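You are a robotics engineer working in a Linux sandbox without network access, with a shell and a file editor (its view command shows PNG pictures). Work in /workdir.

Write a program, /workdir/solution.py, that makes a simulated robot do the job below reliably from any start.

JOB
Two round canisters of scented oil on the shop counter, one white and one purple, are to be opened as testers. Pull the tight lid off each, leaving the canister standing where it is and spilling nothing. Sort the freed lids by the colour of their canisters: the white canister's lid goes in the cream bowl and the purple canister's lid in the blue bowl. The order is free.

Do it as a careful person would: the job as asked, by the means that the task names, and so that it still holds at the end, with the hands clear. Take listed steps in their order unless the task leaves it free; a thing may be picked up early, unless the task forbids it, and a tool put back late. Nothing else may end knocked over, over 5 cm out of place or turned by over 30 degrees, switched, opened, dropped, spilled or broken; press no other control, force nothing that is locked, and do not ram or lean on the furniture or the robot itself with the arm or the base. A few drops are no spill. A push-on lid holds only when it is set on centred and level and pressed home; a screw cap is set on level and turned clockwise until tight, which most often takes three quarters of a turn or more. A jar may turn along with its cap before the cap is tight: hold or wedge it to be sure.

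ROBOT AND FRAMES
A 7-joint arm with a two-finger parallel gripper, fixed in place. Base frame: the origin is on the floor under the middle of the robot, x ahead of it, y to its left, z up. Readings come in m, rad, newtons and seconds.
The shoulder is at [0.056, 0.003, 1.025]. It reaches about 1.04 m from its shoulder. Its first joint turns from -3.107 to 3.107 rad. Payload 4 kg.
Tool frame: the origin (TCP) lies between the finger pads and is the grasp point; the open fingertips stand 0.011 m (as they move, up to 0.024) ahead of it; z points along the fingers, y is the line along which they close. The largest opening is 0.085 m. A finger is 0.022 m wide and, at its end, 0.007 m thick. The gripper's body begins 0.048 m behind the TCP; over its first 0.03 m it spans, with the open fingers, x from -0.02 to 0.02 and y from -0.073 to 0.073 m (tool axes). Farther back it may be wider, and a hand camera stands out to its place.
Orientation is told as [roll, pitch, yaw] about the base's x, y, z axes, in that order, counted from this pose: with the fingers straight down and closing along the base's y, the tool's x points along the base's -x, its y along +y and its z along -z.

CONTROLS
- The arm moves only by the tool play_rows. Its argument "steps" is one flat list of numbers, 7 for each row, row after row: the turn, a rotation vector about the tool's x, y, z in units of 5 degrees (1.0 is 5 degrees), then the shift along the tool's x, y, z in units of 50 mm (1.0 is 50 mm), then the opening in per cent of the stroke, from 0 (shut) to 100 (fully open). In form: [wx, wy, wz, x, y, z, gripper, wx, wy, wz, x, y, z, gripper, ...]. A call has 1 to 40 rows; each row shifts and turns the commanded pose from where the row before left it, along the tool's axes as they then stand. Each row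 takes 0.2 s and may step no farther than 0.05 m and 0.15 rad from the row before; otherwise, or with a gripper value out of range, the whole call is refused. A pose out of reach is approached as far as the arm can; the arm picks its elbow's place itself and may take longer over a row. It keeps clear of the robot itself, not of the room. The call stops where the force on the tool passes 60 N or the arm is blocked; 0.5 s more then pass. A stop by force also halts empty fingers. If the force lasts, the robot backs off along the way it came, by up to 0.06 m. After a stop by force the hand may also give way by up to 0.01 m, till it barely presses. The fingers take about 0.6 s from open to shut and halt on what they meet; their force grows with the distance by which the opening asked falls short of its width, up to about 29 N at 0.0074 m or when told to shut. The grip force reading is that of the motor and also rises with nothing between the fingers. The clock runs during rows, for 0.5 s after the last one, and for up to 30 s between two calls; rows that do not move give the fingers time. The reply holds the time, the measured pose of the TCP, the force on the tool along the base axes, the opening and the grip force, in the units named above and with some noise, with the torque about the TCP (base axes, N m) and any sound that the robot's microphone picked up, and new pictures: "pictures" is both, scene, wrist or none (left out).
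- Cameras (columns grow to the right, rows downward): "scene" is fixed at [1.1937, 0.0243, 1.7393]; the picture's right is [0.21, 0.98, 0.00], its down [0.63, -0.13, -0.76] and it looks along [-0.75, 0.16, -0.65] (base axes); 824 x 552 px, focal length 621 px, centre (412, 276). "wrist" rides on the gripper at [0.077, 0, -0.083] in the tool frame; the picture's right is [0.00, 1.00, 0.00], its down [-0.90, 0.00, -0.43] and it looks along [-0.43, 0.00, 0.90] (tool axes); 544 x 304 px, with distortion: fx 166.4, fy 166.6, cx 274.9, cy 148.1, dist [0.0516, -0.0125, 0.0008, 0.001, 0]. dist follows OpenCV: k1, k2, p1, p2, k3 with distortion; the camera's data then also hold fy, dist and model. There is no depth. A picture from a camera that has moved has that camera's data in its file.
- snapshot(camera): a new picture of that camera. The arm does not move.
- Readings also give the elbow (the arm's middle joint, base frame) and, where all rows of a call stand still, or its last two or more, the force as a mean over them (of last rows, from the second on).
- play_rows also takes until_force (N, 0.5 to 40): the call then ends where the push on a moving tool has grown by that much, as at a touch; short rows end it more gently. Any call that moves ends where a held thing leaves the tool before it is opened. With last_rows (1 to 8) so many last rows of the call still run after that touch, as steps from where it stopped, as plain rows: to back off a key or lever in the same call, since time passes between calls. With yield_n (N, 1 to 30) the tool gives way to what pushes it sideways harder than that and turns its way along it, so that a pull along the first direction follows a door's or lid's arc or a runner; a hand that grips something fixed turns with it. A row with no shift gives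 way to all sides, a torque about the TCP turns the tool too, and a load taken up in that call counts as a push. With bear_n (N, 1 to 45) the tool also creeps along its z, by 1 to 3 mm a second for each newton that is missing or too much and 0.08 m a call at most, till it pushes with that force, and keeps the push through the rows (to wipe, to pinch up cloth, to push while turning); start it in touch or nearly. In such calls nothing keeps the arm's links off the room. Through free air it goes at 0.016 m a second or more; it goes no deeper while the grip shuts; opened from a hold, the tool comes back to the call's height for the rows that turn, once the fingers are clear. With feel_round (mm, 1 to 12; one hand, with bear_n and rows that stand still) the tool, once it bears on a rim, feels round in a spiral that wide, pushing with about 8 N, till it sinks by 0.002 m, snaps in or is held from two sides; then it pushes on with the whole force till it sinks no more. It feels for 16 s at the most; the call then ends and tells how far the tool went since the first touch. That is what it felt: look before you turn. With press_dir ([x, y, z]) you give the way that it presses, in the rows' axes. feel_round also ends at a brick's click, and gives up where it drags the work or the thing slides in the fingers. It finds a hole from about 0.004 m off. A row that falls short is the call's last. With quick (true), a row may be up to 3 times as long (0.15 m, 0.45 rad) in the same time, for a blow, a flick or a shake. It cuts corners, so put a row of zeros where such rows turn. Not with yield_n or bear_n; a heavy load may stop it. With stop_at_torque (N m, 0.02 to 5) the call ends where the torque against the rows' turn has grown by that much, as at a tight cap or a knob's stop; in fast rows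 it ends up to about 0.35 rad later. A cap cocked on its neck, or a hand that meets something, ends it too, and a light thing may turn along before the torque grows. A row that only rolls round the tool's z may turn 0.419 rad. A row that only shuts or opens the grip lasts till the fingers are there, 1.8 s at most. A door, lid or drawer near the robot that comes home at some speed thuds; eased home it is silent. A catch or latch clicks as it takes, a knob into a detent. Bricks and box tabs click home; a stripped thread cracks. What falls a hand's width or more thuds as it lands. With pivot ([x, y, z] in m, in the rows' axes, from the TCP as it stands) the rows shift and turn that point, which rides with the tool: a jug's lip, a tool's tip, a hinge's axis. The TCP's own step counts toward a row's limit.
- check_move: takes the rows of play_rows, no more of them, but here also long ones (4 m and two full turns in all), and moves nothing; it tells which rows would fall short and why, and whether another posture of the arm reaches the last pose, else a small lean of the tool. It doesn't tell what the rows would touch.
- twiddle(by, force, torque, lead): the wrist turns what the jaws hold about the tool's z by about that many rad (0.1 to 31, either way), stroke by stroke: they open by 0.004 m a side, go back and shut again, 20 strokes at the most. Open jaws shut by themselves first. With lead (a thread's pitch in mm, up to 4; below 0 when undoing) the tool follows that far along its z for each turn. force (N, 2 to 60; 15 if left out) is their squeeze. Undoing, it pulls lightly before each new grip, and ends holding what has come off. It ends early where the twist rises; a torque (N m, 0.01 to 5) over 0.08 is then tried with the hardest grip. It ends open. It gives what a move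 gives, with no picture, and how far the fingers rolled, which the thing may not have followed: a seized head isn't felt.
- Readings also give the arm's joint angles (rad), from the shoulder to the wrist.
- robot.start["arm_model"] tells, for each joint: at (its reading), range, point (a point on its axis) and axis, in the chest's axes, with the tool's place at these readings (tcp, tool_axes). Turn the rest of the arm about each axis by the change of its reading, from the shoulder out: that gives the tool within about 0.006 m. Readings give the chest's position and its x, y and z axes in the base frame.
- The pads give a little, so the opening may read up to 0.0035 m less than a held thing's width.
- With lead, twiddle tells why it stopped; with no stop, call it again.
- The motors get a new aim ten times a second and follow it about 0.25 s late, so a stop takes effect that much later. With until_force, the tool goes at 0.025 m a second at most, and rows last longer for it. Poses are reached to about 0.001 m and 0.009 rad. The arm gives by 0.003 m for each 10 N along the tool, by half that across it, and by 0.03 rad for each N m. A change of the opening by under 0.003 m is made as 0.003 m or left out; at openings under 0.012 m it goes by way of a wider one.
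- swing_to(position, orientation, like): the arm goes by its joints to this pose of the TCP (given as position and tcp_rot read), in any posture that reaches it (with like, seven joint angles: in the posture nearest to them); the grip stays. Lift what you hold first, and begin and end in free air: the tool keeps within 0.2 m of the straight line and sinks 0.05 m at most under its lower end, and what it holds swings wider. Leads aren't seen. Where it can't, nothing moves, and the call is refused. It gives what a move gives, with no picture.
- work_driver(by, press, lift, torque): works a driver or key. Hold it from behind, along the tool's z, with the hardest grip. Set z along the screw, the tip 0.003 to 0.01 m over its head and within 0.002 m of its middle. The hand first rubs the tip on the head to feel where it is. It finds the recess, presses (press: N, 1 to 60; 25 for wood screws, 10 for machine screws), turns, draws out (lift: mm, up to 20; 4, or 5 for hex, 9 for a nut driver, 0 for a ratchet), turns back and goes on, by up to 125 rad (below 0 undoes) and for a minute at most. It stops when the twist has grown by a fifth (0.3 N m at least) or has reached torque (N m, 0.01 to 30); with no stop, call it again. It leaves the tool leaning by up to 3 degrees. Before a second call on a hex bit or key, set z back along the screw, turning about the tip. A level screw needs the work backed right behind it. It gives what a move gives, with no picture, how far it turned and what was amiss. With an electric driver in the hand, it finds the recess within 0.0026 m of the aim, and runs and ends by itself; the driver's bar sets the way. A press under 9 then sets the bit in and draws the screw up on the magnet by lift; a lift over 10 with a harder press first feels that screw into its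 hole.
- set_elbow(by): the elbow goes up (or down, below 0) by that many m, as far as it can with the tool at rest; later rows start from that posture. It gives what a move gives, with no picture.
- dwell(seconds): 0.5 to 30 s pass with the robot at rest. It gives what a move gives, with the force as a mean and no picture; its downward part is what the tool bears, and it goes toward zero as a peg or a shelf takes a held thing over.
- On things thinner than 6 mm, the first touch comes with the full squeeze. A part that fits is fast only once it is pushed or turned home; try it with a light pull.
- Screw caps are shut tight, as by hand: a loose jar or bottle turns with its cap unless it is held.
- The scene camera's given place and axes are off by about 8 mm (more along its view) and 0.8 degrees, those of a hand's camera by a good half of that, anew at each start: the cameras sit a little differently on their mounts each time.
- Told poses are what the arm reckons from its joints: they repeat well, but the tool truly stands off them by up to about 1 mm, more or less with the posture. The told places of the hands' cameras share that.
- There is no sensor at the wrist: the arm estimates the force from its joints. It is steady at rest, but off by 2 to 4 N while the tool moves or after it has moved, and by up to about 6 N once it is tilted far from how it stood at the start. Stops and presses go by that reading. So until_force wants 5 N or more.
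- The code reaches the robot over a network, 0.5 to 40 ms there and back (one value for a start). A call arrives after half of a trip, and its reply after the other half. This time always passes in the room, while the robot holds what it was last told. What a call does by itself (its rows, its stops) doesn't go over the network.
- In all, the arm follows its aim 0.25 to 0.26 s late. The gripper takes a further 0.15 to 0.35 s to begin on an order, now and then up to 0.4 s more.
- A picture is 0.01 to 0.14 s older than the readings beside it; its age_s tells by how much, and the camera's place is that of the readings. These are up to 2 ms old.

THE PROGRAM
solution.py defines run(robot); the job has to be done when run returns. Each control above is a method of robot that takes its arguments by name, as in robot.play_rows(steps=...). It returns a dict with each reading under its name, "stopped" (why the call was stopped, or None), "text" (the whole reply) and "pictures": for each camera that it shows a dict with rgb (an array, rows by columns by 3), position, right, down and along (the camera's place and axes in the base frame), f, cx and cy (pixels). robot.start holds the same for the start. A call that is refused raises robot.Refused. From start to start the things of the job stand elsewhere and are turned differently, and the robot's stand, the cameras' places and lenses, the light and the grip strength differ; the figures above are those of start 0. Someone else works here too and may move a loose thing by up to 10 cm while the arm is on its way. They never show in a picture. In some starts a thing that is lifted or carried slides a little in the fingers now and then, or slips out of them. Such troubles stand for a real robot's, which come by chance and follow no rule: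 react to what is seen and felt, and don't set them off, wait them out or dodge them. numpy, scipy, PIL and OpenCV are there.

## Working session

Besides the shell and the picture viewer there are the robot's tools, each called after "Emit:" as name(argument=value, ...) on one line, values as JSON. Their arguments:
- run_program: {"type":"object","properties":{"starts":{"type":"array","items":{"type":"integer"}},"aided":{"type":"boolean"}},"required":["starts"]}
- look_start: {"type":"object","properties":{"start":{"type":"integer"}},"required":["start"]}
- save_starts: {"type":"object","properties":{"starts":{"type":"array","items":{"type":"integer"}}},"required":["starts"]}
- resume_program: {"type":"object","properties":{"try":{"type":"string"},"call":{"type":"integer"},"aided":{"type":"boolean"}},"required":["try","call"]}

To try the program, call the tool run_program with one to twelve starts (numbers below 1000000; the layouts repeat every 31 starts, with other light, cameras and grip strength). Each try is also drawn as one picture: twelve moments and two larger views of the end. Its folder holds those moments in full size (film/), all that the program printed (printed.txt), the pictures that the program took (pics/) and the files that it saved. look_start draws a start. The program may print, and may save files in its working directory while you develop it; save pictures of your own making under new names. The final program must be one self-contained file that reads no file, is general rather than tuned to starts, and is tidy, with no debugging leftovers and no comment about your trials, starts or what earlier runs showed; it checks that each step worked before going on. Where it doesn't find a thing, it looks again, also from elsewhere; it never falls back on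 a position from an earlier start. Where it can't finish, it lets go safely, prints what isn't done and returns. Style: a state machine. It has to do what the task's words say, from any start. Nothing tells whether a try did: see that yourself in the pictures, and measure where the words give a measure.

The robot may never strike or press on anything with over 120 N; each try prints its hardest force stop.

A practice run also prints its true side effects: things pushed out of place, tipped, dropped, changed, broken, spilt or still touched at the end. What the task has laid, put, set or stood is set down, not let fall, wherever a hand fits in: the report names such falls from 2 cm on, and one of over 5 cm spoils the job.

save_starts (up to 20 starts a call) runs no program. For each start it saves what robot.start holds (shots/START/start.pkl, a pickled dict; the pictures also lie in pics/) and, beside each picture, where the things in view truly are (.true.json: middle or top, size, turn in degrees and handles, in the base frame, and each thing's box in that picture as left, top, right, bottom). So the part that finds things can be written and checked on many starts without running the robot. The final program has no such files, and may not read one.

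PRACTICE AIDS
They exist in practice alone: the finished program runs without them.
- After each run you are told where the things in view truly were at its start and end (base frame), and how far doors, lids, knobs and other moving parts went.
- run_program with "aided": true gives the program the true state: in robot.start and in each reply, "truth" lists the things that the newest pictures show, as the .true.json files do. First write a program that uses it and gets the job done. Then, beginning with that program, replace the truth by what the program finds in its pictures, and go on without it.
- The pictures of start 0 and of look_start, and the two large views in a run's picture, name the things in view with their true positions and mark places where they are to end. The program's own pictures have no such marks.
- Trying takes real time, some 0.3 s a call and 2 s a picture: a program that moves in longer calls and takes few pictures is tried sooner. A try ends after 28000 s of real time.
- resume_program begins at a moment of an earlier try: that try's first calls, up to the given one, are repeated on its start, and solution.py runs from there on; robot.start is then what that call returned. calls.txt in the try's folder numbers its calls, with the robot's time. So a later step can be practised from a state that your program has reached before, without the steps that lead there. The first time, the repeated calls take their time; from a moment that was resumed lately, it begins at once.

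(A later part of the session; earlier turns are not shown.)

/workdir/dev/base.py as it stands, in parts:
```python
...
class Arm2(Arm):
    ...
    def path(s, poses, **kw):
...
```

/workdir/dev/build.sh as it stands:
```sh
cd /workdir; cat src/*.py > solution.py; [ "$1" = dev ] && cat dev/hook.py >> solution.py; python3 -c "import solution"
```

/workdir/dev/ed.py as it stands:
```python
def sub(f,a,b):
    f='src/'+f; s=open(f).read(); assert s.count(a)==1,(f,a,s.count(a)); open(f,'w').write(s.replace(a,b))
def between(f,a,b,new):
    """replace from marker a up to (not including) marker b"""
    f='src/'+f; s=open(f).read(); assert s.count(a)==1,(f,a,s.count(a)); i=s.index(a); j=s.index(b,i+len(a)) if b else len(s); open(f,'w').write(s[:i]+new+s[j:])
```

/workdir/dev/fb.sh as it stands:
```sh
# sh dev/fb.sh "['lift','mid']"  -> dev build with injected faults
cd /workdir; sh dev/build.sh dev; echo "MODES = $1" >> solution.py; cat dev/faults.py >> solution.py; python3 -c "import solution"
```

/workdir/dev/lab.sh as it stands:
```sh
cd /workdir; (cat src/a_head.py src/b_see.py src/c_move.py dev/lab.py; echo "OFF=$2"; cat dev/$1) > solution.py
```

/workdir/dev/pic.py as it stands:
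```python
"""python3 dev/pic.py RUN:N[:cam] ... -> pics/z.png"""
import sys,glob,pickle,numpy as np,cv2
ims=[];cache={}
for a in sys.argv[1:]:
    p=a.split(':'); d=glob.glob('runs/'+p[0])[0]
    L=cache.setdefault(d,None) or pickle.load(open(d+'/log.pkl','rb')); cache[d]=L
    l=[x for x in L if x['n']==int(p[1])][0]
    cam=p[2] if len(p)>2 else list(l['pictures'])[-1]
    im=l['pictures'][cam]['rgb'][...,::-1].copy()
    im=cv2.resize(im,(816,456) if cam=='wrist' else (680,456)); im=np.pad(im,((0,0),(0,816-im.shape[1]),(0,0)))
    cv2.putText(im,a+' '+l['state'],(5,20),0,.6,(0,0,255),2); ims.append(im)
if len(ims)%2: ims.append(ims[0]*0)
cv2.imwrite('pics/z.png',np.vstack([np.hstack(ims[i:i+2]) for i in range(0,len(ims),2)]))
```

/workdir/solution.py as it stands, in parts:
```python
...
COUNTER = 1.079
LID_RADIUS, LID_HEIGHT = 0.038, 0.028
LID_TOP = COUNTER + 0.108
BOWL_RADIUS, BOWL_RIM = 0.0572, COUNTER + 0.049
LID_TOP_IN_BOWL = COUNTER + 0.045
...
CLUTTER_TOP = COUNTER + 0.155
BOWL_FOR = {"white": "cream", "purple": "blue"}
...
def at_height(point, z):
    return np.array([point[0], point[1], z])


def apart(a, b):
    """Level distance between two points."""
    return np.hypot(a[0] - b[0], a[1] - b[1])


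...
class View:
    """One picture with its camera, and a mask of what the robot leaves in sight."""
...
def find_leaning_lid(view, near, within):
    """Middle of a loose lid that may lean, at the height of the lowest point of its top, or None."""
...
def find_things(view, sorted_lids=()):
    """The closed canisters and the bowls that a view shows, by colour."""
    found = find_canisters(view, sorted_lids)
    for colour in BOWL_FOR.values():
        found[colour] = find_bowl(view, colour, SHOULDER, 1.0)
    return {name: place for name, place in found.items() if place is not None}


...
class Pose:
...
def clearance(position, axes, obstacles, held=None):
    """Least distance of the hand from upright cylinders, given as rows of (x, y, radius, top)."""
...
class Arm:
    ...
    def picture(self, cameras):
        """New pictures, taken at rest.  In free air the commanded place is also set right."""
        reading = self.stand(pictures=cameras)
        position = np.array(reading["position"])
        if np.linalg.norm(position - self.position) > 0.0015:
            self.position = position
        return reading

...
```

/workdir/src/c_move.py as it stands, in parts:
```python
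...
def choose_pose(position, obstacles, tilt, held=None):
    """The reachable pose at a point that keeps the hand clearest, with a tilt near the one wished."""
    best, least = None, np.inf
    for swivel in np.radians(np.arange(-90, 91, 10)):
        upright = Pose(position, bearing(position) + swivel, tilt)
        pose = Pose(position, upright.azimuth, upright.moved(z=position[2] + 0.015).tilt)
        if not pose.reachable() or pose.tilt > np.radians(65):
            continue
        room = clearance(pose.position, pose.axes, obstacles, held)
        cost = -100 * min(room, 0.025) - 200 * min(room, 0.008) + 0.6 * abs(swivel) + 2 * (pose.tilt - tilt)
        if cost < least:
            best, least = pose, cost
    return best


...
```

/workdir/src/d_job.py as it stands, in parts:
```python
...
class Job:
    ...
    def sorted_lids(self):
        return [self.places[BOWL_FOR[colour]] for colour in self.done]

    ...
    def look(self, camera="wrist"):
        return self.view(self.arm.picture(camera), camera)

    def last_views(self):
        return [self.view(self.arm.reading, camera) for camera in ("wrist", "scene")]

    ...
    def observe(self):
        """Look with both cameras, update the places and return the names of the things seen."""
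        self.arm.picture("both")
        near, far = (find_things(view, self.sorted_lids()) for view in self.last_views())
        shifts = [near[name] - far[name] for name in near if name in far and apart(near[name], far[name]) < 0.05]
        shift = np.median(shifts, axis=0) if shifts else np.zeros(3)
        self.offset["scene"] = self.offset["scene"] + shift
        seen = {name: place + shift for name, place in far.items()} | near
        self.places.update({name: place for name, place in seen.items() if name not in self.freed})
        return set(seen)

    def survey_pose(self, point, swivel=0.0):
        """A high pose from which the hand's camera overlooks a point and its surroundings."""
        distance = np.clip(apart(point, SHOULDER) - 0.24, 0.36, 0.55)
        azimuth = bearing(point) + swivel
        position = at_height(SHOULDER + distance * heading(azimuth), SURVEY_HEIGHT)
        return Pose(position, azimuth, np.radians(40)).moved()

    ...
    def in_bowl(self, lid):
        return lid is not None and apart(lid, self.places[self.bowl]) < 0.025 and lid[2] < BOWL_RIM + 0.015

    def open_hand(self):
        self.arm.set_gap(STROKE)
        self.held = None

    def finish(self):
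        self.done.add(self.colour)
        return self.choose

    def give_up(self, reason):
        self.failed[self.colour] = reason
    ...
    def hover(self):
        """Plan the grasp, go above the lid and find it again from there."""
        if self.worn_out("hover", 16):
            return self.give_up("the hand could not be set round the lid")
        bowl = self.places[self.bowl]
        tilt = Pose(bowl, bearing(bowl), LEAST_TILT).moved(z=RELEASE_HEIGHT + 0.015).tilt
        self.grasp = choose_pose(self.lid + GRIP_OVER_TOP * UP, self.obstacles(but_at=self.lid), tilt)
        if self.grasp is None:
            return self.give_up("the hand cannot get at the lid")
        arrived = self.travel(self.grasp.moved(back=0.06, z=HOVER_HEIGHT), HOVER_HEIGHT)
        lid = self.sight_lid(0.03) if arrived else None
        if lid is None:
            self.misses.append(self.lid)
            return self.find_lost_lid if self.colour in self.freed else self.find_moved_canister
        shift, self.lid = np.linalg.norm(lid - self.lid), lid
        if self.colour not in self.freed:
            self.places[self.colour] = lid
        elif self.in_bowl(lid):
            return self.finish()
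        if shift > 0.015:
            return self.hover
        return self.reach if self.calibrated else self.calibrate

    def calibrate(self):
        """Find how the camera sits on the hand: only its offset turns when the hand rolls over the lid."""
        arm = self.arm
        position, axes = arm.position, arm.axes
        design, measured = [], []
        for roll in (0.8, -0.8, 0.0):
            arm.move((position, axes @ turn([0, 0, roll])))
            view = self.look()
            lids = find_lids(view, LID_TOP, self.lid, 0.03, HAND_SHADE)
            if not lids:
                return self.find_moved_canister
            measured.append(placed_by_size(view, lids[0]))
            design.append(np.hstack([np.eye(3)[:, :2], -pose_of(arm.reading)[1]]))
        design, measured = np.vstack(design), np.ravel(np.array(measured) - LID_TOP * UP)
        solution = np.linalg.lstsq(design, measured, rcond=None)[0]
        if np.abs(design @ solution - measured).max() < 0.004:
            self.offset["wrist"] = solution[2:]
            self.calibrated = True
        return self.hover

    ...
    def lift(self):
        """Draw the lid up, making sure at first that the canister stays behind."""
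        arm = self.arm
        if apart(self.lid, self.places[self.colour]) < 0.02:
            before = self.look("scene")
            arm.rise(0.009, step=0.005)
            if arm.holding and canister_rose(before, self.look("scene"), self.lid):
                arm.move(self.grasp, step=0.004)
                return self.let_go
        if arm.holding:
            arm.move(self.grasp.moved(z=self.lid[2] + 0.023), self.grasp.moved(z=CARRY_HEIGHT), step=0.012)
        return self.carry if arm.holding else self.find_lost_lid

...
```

Emit:
run_program(starts=[1,30,2,9,16,28], aided=true)

```text
start 1: the program ran to its end; ended at 195 s after 110 calls; force stops 0; side effects: canister b/cap was dropped, not set down; canister lid was let fall 10 cm into its place; picture: runs/027_start1/film.png
truly, at the start (base frame, m): lidded canister middle [0.745, 0.26, 1.128], turned -19.0 degrees; canister lid middle [0.745, 0.26, 1.173], turned -19.0 degrees; mixing bowl middle [0.765, 0.006, 1.104], turned 150.0 degrees; lidded canister middle [0.53, 0.297, 1.128], turned 43.0 degrees; canister lid middle [0.53, 0.297, 1.173], turned 43.0 degrees; mixing bowl middle [0.6, 0.148, 1.104], turned -124.0 degrees; small glass middle [0.918, 0.034, 1.119], turned 135.0 degrees
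truly, at the end (base frame, m): lidded canister middle [0.745, 0.261, 1.128], turned -19.0 degrees; canister lid middle [0.669, -0.02, 1.108], turned 23.0 degrees; mixing bowl middle [0.669, -0.02, 1.104], turned 151.0 degrees; lidded canister middle [0.531, 0.298, 1.128], turned 41.0 degrees; canister lid middle [0.536, 0.196, 1.118], turned 39.0 degrees; mixing bowl middle [0.6, 0.148, 1.104], turned -124.0 degrees; marker cap middle [0.501, 0.381, 1.206], turned 135.0 degrees; marker cap middle [0.483, 0.399, 1.206], turned 135.0 degrees; marker pen middle [0.501, 0.38, 1.151], turned 135.0 degrees; marker pen middle [0.482, 0.399, 1.151], turned 135.0 degrees; pen pot middle [0.491, 0.39, 1.135], turned 125.0 degrees; marker cap middle [0.468, 0.492, 1.27], turned 135.0 degrees; marker cap middle [0.561, 0.462, 1.206], turned 135.0 degrees; marker cap middle [0.543, 0.481, 1.206], turned 135.0 degrees
FAULTS {'white': 'early', 'purple': 'early'}
DROP purple early 1 11 [0.5444, 0.2529, 1.2367] [([0.745, 0.26, 1.173], 0), ([0.536, 0.196, 1.118], 126)]
DROP white early 1 15 [0.745, 0.2138, 1.2357] [([0.747, 0.127, 1.093], 180), ([0.536, 0.196, 1.118], 126)]
Not done: the purple canister's lid is not in the blue bowl (the lid was lost).

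start 30: the program ran to its end; ended at 161 s after 108 calls; force stops 0; side effects: canister b/cap was dropped, not set down; canister lid was let fall 7 cm into its place; picture: runs/027_start30/film.png
truly, at the start (base frame, m): lidded canister middle [0.414, 0.539, 1.128], turned -176.0 degrees; canister lid middle [0.414, 0.539, 1.173], turned -176.0 degrees; mixing bowl middle [0.535, 0.358, 1.104], turned 85.0 degrees; lidded canister middle [0.275, 0.577, 1.128], turned 23.0 degrees; canister lid middle [0.275, 0.577, 1.173], turned 23.0 degrees; mixing bowl middle [0.32, 0.325, 1.104], turned -55.0 degrees
truly, at the end (base frame, m): lidded canister middle [0.412, 0.542, 1.128], turned -177.0 degrees; canister lid middle [0.534, 0.359, 1.107], turned 164.0 degrees; mixing bowl middle [0.535, 0.358, 1.104], turned 85.0 degrees; lidded canister middle [0.273, 0.579, 1.128], turned 24.0 degrees; canister lid middle [0.319, 0.325, 1.108], turned 36.0 degrees; mixing bowl middle [0.32, 0.325, 1.104], turned -55.0 degrees; marker cap middle [0.085, 0.426, 1.206], turned -180.0 degrees; marker cap middle [0.059, 0.426, 1.206], turned -180.0 degrees; marker pen middle [0.085, 0.425, 1.151], turned -180.0 degrees; marker pen middle [0.059, 0.425, 1.151], turned -180.0 degrees; pen pot middle [0.071, 0.425, 1.135], turned 170.0 degrees; marker cap middle [0.07, 0.526, 1.206], turned -180.0 degrees; marker cap middle [-0.017, 0.48, 1.27], turned 180.0 degrees; marker cap middle [0.044, 0.526, 1.206], turned -180.0 degrees; marker pen middle [0.07, 0.525, 1.151], turned -180.0 degrees; marker pen middle [0.044, 0.525, 1.151], turned -180.0 degrees
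FAULTS {'white': 'lift', 'purple': 'mid'}
DROP purple mid 8 15 [0.3001, 0.3549, 1.2358] [([0.414, 0.539, 1.173], 0), ([0.235, 0.45, 1.093], 180)]
DROP white lift 0 4 [0.4137, 0.5401, 1.2186] [([0.413, 0.542, 1.174], 0), ([0.319, 0.325, 1.108], 178)]
Both canisters are open and each lid lies in its bowl.

start 2: the program ran to its end; ended at 172 s after 105 calls; force stops 0; side effects: none; picture: runs/027_start2/film.png
truly, at the start (base frame, m): lidded canister middle [0.878, 0.157, 1.128], turned -114.0 degrees; canister lid middle [0.878, 0.157, 1.173], turned -114.0 degrees; mixing bowl middle [0.796, -0.109, 1.104], turned -27.0 degrees; lidded canister middle [0.706, 0.24, 1.128], turned -105.0 degrees; canister lid middle [0.706, 0.24, 1.173], turned -105.0 degrees; mixing bowl middle [0.62, 0.011, 1.104], turned -114.0 degrees; pen pot middle [0.599, 0.278, 1.135], turned 125.0 degrees; marker cap middle [0.609, 0.269, 1.206], turned 135.0 degrees; marker cap middle [0.591, 0.287, 1.206], turned 135.0 degrees; marker pen middle [0.669, 0.349, 1.151], turned 135.0 degrees; marker pen middle [0.584, 0.387, 1.183], turned 135.0 degrees; pen pot middle [0.659, 0.359, 1.129], turned 125.0 degrees; marker cap middle [0.669, 0.35, 1.206], turned 135.0 degrees; marker cap middle [0.651, 0.368, 1.206], turned 135.0 degrees; marker cap middle [0.576, 0.378, 1.27], turned 135.0 degrees; pen pot middle [0.59, 0.414, 1.129], turned 125.0 degrees
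truly, at the end (base frame, m): lidded canister middle [0.878, 0.157, 1.128], turned -114.0 degrees; canister lid middle [0.795, -0.109, 1.107], turned 157.0 degrees; mixing bowl middle [0.796, -0.109, 1.104], turned -27.0 degrees; lidded canister middle [0.706, 0.243, 1.128], turned -105.0 degrees; canister lid middle [0.62, 0.01, 1.107], turned -4.0 degrees; mixing bowl middle [0.62, 0.011, 1.104], turned -114.0 degrees; marker cap middle [0.609, 0.269, 1.206], turned 135.0 degrees; marker cap middle [0.591, 0.287, 1.206], turned 135.0 degrees; marker pen middle [0.609, 0.268, 1.151], turned 135.0 degrees; marker pen middle [0.59, 0.286, 1.151], turned 135.0 degrees; marker cap middle [0.576, 0.378, 1.27], turned 135.0 degrees; pen pot middle [0.599, 0.278, 1.135], turned 125.0 degrees; marker cap middle [0.669, 0.35, 1.206], turned 135.0 degrees; marker cap middle [0.651, 0.368, 1.206], turned 135.0 degrees; marker pen middle [0.584, 0.387, 1.183], turned 135.0 degrees; marker pen middle [0.669, 0.349, 1.151], turned 135.0 degrees
FAULTS {'white': 'mid', 'purple': 'early'}
DROP purple early 1 15 [0.6865, 0.1974, 1.2357] [([0.878, 0.157, 1.173], 0), ([0.637, 0.119, 1.093], 180)]
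DROP white mid 9 16 [0.7845, -0.0595, 1.2365] [([0.752, 0.045, 1.093], 180), ([0.62, 0.01, 1.107], 179)]
Both canisters are open and each lid lies in its bowl.

start 9: the program ran to its end; ended at 171 s after 106 calls; force stops 0; side effects: none; picture: runs/027_start9/film.png
truly, at the start (base frame, m): lidded canister middle [0.797, 0.093, 1.128], turned 136.0 degrees; canister lid middle [0.797, 0.093, 1.173], turned 136.0 degrees; mixing bowl middle [0.818, -0.172, 1.104], turned 166.0 degrees; lidded canister middle [0.61, 0.185, 1.128], turned -13.0 degrees; canister lid middle [0.61, 0.185, 1.173], turned -13.0 degrees; mixing bowl middle [0.571, -0.005, 1.104], turned 164.0 degrees; marker pen middle [0.528, 0.278, 1.151], turned 135.0 degrees; pen pot middle [0.518, 0.288, 1.135], turned 125.0 degrees; marker pen middle [0.51, 0.296, 1.151], turned 135.0 degrees; marker cap middle [0.529, 0.278, 1.206], turned 135.0 degrees; marker cap middle [0.51, 0.297, 1.206], turned 135.0 degrees; marker pen middle [0.503, 0.397, 1.183], turned 135.0 degrees; marker pen middle [0.589, 0.359, 1.151], turned 135.0 degrees; pen pot middle [0.579, 0.368, 1.129], turned 125.0 degrees; marker pen middle [0.571, 0.377, 1.151], turned 135.0 degrees; marker cap middle [0.59, 0.359, 1.206], turned 135.0 degrees
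truly, at the end (base frame, m): lidded canister middle [0.797, 0.094, 1.128], turned 135.0 degrees; canister lid middle [0.818, -0.173, 1.107], turned 87.0 degrees; mixing bowl middle [0.818, -0.172, 1.104], turned 166.0 degrees; lidded canister middle [0.608, 0.187, 1.128], turned -13.0 degrees; canister lid middle [0.572, -0.006, 1.107], turned -31.0 degrees; mixing bowl middle [0.571, -0.005, 1.104], turned 164.0 degrees; marker cap middle [0.529, 0.278, 1.206], turned 135.0 degrees; marker cap middle [0.51, 0.297, 1.206], turned 135.0 degrees; marker pen middle [0.528, 0.278, 1.151], turned 135.0 degrees; marker pen middle [0.51, 0.296, 1.151], turned 135.0 degrees; pen pot middle [0.518, 0.288, 1.135], turned 125.0 degrees; marker cap middle [0.495, 0.388, 1.27], turned 135.0 degrees; marker cap middle [0.59, 0.359, 1.206], turned 135.0 degrees; marker cap middle [0.571, 0.377, 1.206], turned 135.0 degrees; marker pen middle [0.503, 0.397, 1.183], turned 135.0 degrees; marker pen middle [0.589, 0.359, 1.151], turned 135.0 degrees
FAULTS {'white': 'early', 'purple': 'early'}
DROP purple early 1 15 [0.5987, 0.1499, 1.2357] [([0.797, 0.093, 1.173], 0), ([0.64, 0.069, 1.093], 180)]
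DROP white early 3 15 [0.797, -0.0021, 1.236] [([0.805, -0.013, 1.093], 0), ([0.572, -0.006, 1.107], 177)]
Both canisters are open and each lid lies in its bowl.

start 16: the program ran to its end; ended at 171 s after 86 calls; force stops 0; side effects: canister a/cap was dropped, not set down; canister b/cap was dropped, not set down; canister lid was let fall 10 cm into its place; canister lid was let fall 10 cm into its place; picture: runs/027_start16/film.png
truly, at the start (base frame, m): lidded canister middle [0.222, -0.761, 1.128], turned 113.0 degrees; canister lid middle [0.222, -0.761, 1.173], turned 113.0 degrees; mixing bowl middle [0.069, -0.71, 1.104], turned 125.0 degrees; lidded canister middle [0.326, -0.68, 1.128], turned 60.0 degrees; canister lid middle [0.326, -0.68, 1.173], turned 60.0 degrees; mixing bowl middle [0.114, -0.507, 1.104], turned -67.0 degrees; tip cup middle [0.623, -0.439, 1.129], turned 45.0 degrees; marker pen middle [0.534, -0.509, 1.183], turned 45.0 degrees; marker pen middle [0.569, -0.507, 1.151], turned 45.0 degrees; marker pen middle [0.433, -0.516, 1.151], turned 45.0 degrees; pen pot middle [0.561, -0.515, 1.129], turned 35.0 degrees; marker cap middle [0.57, -0.508, 1.206], turned 45.0 degrees; marker cap middle [0.433, -0.517, 1.206], turned 45.0 degrees; marker cap middle [0.525, -0.501, 1.27], turned 45.0 degrees; pen pot middle [0.424, -0.525, 1.135], turned 35.0 degrees; marker cap middle [0.415, -0.535, 1.206], turned 45.0 degrees
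truly, at the end (base frame, m): lidded canister middle [0.223, -0.76, 1.128], turned 113.0 degrees; canister lid middle [0.159, -0.717, 1.115], turned 46.0 degrees; mixing bowl middle [0.069, -0.71, 1.104], turned 125.0 degrees; lidded canister middle [0.328, -0.679, 1.128], turned 61.0 degrees; canister lid middle [0.115, -0.505, 1.108], turned -89.0 degrees; mixing bowl middle [0.114, -0.507, 1.104], turned -67.0 degrees; marker cap middle [0.415, -0.535, 1.206], turned 45.0 degrees; marker cap middle [0.433, -0.517, 1.206], turned 45.0 degrees; marker pen middle [0.414, -0.535, 1.151], turned 45.0 degrees; marker pen middle [0.433, -0.516, 1.151], turned 45.0 degrees; pen pot middle [0.424, -0.525, 1.135], turned 35.0 degrees; marker cap middle [0.525, -0.501, 1.27], turned 45.0 degrees; marker cap middle [0.496, -0.595, 1.206], turned 45.0 degrees; marker cap middle [0.515, -0.577, 1.206], turned 45.0 degrees
FAULTS {'white': 'early', 'purple': 'mid'}
DROP purple mid 11 16 [0.1152, -0.4785, 1.2356] [([0.222, -0.761, 1.173], 0), ([0.115, -0.505, 1.108], 176)]
DROP white early 2 11 [0.1575, -0.7294, 1.2359] [([0.159, -0.717, 1.115], 135), ([0.115, -0.505, 1.108], 176)]
Not done: the white canister's lid is not in the cream bowl (the lid was lost).

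start 28: the program ran to its end; ended at 158 s after 99 calls; force stops 0; side effects: canister a/cap was dropped, not set down; canister lid was let fall 10 cm into its place; picture: runs/027_start28/film.png
truly, at the start (base frame, m): lidded canister middle [0.681, -0.394, 1.128], turned -71.0 degrees; canister lid middle [0.681, -0.394, 1.173], turned -71.0 degrees; mixing bowl middle [0.489, -0.412, 1.104], turned 98.0 degrees; lidded canister middle [0.634, -0.122, 1.128], turned -141.0 degrees; canister lid middle [0.634, -0.122, 1.173], turned -141.0 degrees; mixing bowl middle [0.456, -0.204, 1.104], turned 129.0 degrees; marker pen middle [0.601, -0.009, 1.151], turned 90.0 degrees; pen pot middle [0.601, -0.021, 1.135], turned 80.0 degrees; marker pen middle [0.601, -0.035, 1.151], turned 90.0 degrees; marker cap middle [0.602, -0.009, 1.206], turned 90.0 degrees; marker cap middle [0.602, -0.035, 1.206], turned 90.0 degrees
truly, at the end (base frame, m): lidded canister middle [0.682, -0.394, 1.128], turned -72.0 degrees; canister lid middle [0.492, -0.41, 1.108], turned -40.0 degrees; mixing bowl middle [0.489, -0.412, 1.104], turned 98.0 degrees; lidded canister middle [0.633, -0.121, 1.128], turned -141.0 degrees; canister lid middle [0.456, -0.204, 1.108], turned -20.0 degrees; mixing bowl middle [0.456, -0.204, 1.104], turned 130.0 degrees; marker cap middle [0.602, -0.035, 1.206], turned 90.0 degrees; marker cap middle [0.602, -0.009, 1.206], turned 90.0 degrees; marker pen middle [0.601, -0.035, 1.151], turned 90.0 degrees; marker pen middle [0.601, -0.009, 1.151], turned 90.0 degrees; pen pot middle [0.601, -0.021, 1.135], turned 80.0 degrees; marker cap middle [0.656, 0.067, 1.27], turned 90.0 degrees; marker cap middle [0.702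, -0.02, 1.206], turned 90.0 degrees; marker cap middle [0.702, 0.006, 1.206], turned 90.0 degrees; marker pen middle [0.667, 0.068, 1.183], turned 90.0 degrees; marker pen middle [0.701, -0.02, 1.151], turned 90.0 degrees
FAULTS {'white': 'mid', 'purple': 'mid'}
DROP purple mid 8 17 [0.4963, -0.1704, 1.2356] [([0.681, -0.394, 1.173], 0), ([0.542, -0.133, 1.093], 180)]
DROP white mid 6 13 [0.5179, -0.3932, 1.2355] [([0.492, -0.41, 1.108], 173), ([0.456, -0.204, 1.108], 180)]
Both canisters are open and each lid lies in its bowl.
```

```bash
cd /workdir
for d in runs/027_start{1,16}; do echo $d; cat $d/trace.txt | sed 's/STOP#[0-9]*(\([^)]*\))/STOP(\1)/g' | cut -c1-900; done; python3 - <<'E'
import pickle,numpy as np
L=pickle.load(open('/workdir/runs/027_start1/log.pkl','rb')); prev=None
for l in L:
    if l.get('pictures'):
        b=[np.round(t['centre'][:2],3).tolist() for t in l['truth'] if t['name']=='mixing bowl']
        print(l['n'],l['time_s'],l['state'],np.round(l['position'],2).tolist(),b) if b!=prev else 0; prev=b
E
python3 dev/pic.py 027_start1:27:scene 027_start1:27:wrist 027_start16:$(python3 -c "
import pickle
L=pickle.load(open('/workdir/runs/027_start16/log.pkl','rb'));print([l['n'] for l in L if l.get('pictures')][-1])"):scene 027_start16:$(python3 -c "
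import pickle
L=pickle.load(open('/workdir/runs/027_start16/log.pkl','rb'));print([l['n'] for l in L if l.get('pictures')][-8])"):wrist 2>&1 | tail -1
```

```text
runs/027_start1
unfold:1 survey:3 choose:5 hover:5 calibrate:7 hover:13 reach:15 grip:19 pry:20[pop#21] lift:23 carry:27[STOP(injected drop)] find_lost_lid:28[SHORT(row 20, 21, 22 (row 20: the arm would meet the robot's body; short by 0.)] choose:44 hover:44 reach:46 grip:50 pry:51[pop#52] lift:54 carry:58[STOP(injected drop)] find_lost_lid:59 hover:63 reach:65 grip:70 lift:71 carry:72 find_moved_bowl:74 carry:76 set_down:78 release:81 check:83 choose:85 park:85 report:87
runs/027_start16
unfold:1 survey:3 choose:5 hover:5 calibrate:7 hover:13 reach:15 grip:19 pry:20[pop#21] lift:23 carry:27[STOP(injected drop)] find_lost_lid:28 hover:32 choose:34 hover:34 reach:36 grip:40 pry:41[pop#42] lift:44 carry:48[STOP(injected drop)] find_lost_lid:49 choose:65 park:65 report:67
0 0.0 start [0.49, -0.08, 1.13] [[0.765, 0.006], [0.6, 0.148]]
67 161.1 reach [0.74, 0.13, 1.16] [[0.669, -0.02], [0.6, 0.148]]
```

```bash
cd /workdir && python3 - <<'E'
import pickle,numpy as np
L=pickle.load(open('/workdir/runs/027_start1/log.pkl','rb'))
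for l in L[57:84]:
    b=[np.round(t['centre'][:2],3).tolist() for t in l['truth'] if t['name']=='mixing bowl'] if l.get('pictures') else ''
    print(l['n'],l['time_s'],l['state'],np.round(l['position'],3).tolist(),l['ft_force'],l.get('heard',''),b)
E
python3 dev/pic.py 027_start1:64 027_start1:67 027_start1:73 027_start1:75:wrist 027_start1:31:wrist 027_start1:33:scene 027_start16:52:wrist 027_start16:66:scene
```

```text
57 138.0 lift [0.746, 0.26, 1.236] [2.0, 1.4, -0.2]  
58 142.4 carry [0.745, 0.214, 1.236] [2.6, 1.4, 0.9]  [[0.765, 0.006], [0.6, 0.148]]
59 143.2 find_lost_lid [0.745, 0.214, 1.236] [2.5, 1.4, 1.2]  
60 144.5 find_lost_lid [0.745, 0.214, 1.236] [1.8, 1.3, 0.0]  
61 146.4 find_lost_lid [0.689, 0.239, 1.272] [2.0, 0.3, 1.2]  
62 147.1 find_lost_lid [0.689, 0.239, 1.272] [1.9, 0.2, 1.5]  [[0.765, 0.006], [0.6, 0.148]]
63 154.0 hover [0.692, 0.142, 1.272] [3.0, 2.4, 1.1]  
64 154.7 hover [0.692, 0.142, 1.272] [3.1, 2.2, 0.7]  [[0.765, 0.006], [0.6, 0.148]]
65 156.6 reach [0.735, 0.129, 1.236] [0.3, 0.5, 0.7]  
66 160.4 reach [0.735, 0.13, 1.156] [2.2, 1.1, 1.2]  
67 161.1 reach [0.735, 0.13, 1.156] [2.0, 1.0, 0.9]  [[0.669, -0.02], [0.6, 0.148]]
68 164.7 reach [0.748, 0.127, 1.109] [2.5, -0.1, 1.5]  
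69 165.5 reach [0.748, 0.127, 1.109] [2.3, -0.2, 1.3]  [[0.669, -0.02], [0.6, 0.148]]
70 167.7 grip [0.748, 0.128, 1.11] [3.0, -0.5, 2.9]  
71 170.4 lift [0.748, 0.127, 1.236] [2.5, 1.6, -1.3]  
72 172.8 carry [0.742, 0.006, 1.175] [0.5, 0.5, 1.3]  
73 173.5 carry [0.742, 0.006, 1.175] [0.9, 0.6, 0.7]  [[0.669, -0.02], [0.6, 0.148]]
74 175.2 find_moved_bowl [0.741, 0.006, 1.256] [2.7, 0.0, 0.6]  
75 175.9 find_moved_bowl [0.741, 0.006, 1.255] [2.8, 0.0, 0.5]  [[0.669, -0.02], [0.6, 0.148]]
76 180.4 carry [0.643, -0.019, 1.174] [1.4, -0.2, 1.9]  
77 181.1 carry [0.644, -0.019, 1.174] [1.8, -0.1, 1.6]  [[0.669, -0.02], [0.6, 0.148]]
78 182.1 set_down [0.669, -0.021, 1.164] [0.6, 3.0, 1.3]  
79 183.8 set_down [0.67, -0.021, 1.139] [2.4, 0.8, 1.8]  
80 184.5 set_down [0.67, -0.021, 1.139] [2.5, 0.6, 2.0]  [[0.669, -0.02], [0.6, 0.148]]
81 185.9 release [0.67, -0.021, 1.139] [2.3, 0.5, 2.0]  
82 187.4 release [0.669, -0.021, 1.168] [0.9, 0.6, -1.0]  
83 188.1 check [0.669, -0.021, 1.168] [0.8, 0.5, -0.9]  [[0.669, -0.02], [0.6, 0.148]]
```

View /workdir/pics/z.png

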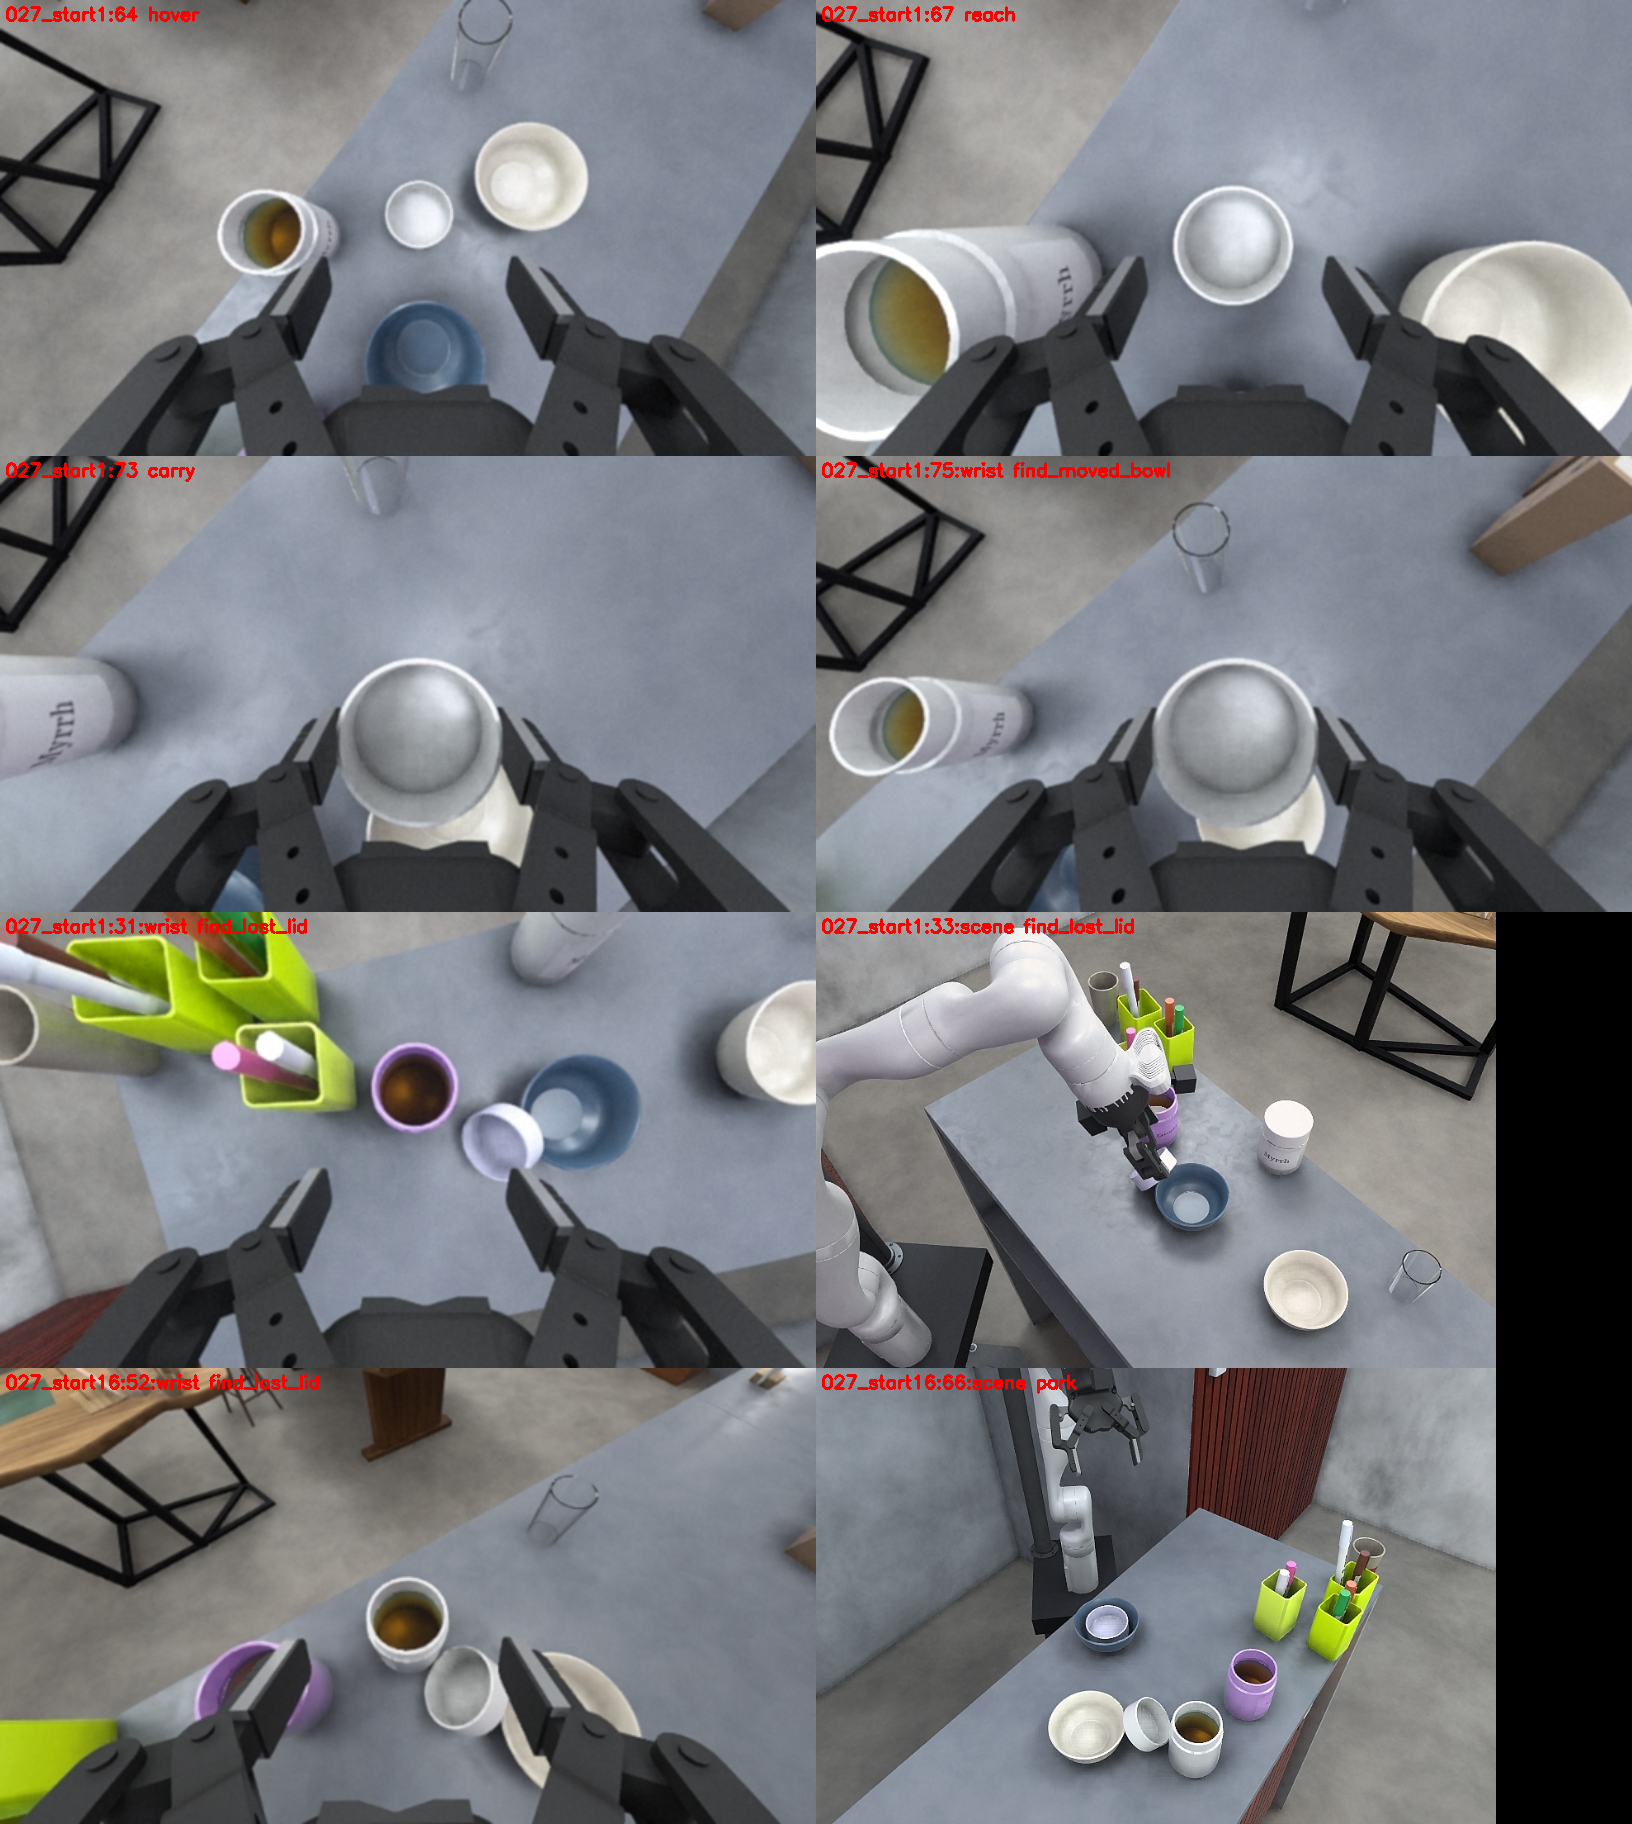

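```bash
cd /workdir && python3 - <<'E'
import sys; sys.path.insert(0,'dev')
from ed import *
sub('d_job.py','''    def survey_pose(self, point, swivel=0.0):''','''    def notice_moves(self, view):
        """Take over the places of the things that a view shows shifted to a spot that was free."""
        for name, place in find_things(view, self.sorted_lids()).items():
            others = [other for key, other in self.places.items() if key != name]
            if (name in self.places and name not in self.freed and 0.025 < apart(place, self.places[name]) < 0.13
                    and all(apart(place, other) > 0.06 for other in others)):
                self.places[name] = place

    def survey_pose(self, point, swivel=0.0):''')
sub('d_job.py','''            before = self.look("scene")
''','''            before = self.look("scene")
            self.notice_moves(before)
''')
sub('d_job.py','''        view = self.look()
        if self.in_bowl(find_leaning_lid(view, at_height(self.places[self.bowl], LID_TOP_IN_BOWL), 0.025)):
            self.open_hand()
            return self.finish()
''','''        arm.picture("both")
        view, scene = self.last_views()
        if self.in_bowl(find_leaning_lid(view, at_height(self.places[self.bowl], LID_TOP_IN_BOWL), 0.025)):
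            self.open_hand()
            self.done.add(self.colour)
            self.notice_moves(scene)
            return self.choose
''')
sub('d_job.py','''    def finish(self):
        self.done.add(self.colour)
        return self.choose

''','')
sub('d_job.py','''            return self.finish()
''','''            self.done.add(self.colour)
            return self.choose
''')
E
sh dev/build.sh dev
cat > dev/t_moves.py <<'E'
import sys,glob,pickle,numpy as np
sys.path.insert(0,'.')
from solution import *
n=0; rooms=[]; errs=[]
for d in sorted(sum([glob.glob('runs/'+a) for a in sys.argv[1:]],[])):
    L=pickle.load(open(d+'/log.pkl','rb')); A=None; done=[]
    for l in L:
        if l['state'] in('lift','check') and 'scene' in (l.get('pictures') or {}):
            v=View(l,'scene',l['off']['scene'],l['held']); n+=1
            for k,p in find_things(v,[A['places'][BOWL_FOR[c]] for c in done+([A['colour']] if l['state']=='check' else [])]).items():
                e=apart(p,A['places'][k]); errs.append(e)
                if e>.02 and k!=A['colour']: print(d[5:],l['n'],k,p.round(3),round(e,3),min(apart(p,o) for kk,o in A['places'].items() if kk!=k).round(3))
        for A in l.get('after',[]):
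            if A['state']=='check': done.append(A['colour'])
            if A['state'] in('reach','set_down'):
                g=Pose(*A['grasp' if A['state']=='reach' else 'release'])
                rows=[[*p[:2],.01,CLUTTER_TOP] for p in A['clutter']]+[[*g.position[:2],2,COUNTER-.015]]+[[*p[:2],LID_RADIUS,LID_TOP] if k in BOWL_FOR else [*p[:2],BOWL_RADIUS,BOWL_RIM] for k,p in A['places'].items() if apart(p,g.position)>.03]
                rooms.append((round(clearance(g.position,g.axes,np.array(rows)),4),d[5:],A['state']))
print(n,np.percentile(errs,[50,90,99]).round(4),len(errs)); print(sorted(rooms)[:10])
E
python3 dev/t_moves.py '02[3-7]*'
```

```text
148 [0.0025 0.0076 0.0135] 300
[(np.float64(-0.0038), '026_start4', 'reach'), (np.float64(0.0059), '027_start1', 'reach'), (np.float64(0.007), '027_start2', 'reach'), (np.float64(0.0082), '025_start808', 'reach'), (np.float64(0.0165), '027_start9', 'reach'), (np.float64(0.018), '027_start9', 'reach'), (np.float64(0.0206), '027_start28', 'reach'), (np.float64(0.0209), '024_start26', 'reach'), (np.float64(0.0215), '025_start606', 'reach'), (np.float64(0.0222), '023_start21', 'reach')]
```

```bash
cd /workdir && python3 - <<'E'
import sys; sys.path.insert(0,'dev')
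from ed import *
sub('c_move.py','        if cost < least:','        if cost < least and room > -0.008:')
sub('c_move.py','''    """The reachable pose at a point that keeps the hand clearest, with a tilt near the one wished."""''','''    """The reachable pose at a point that keeps the hand clearest, with a tilt near the one wished, or None."""''')
E
sh dev/fb.sh "['nopry','can','bowl']"
```

```text
(no output)
```

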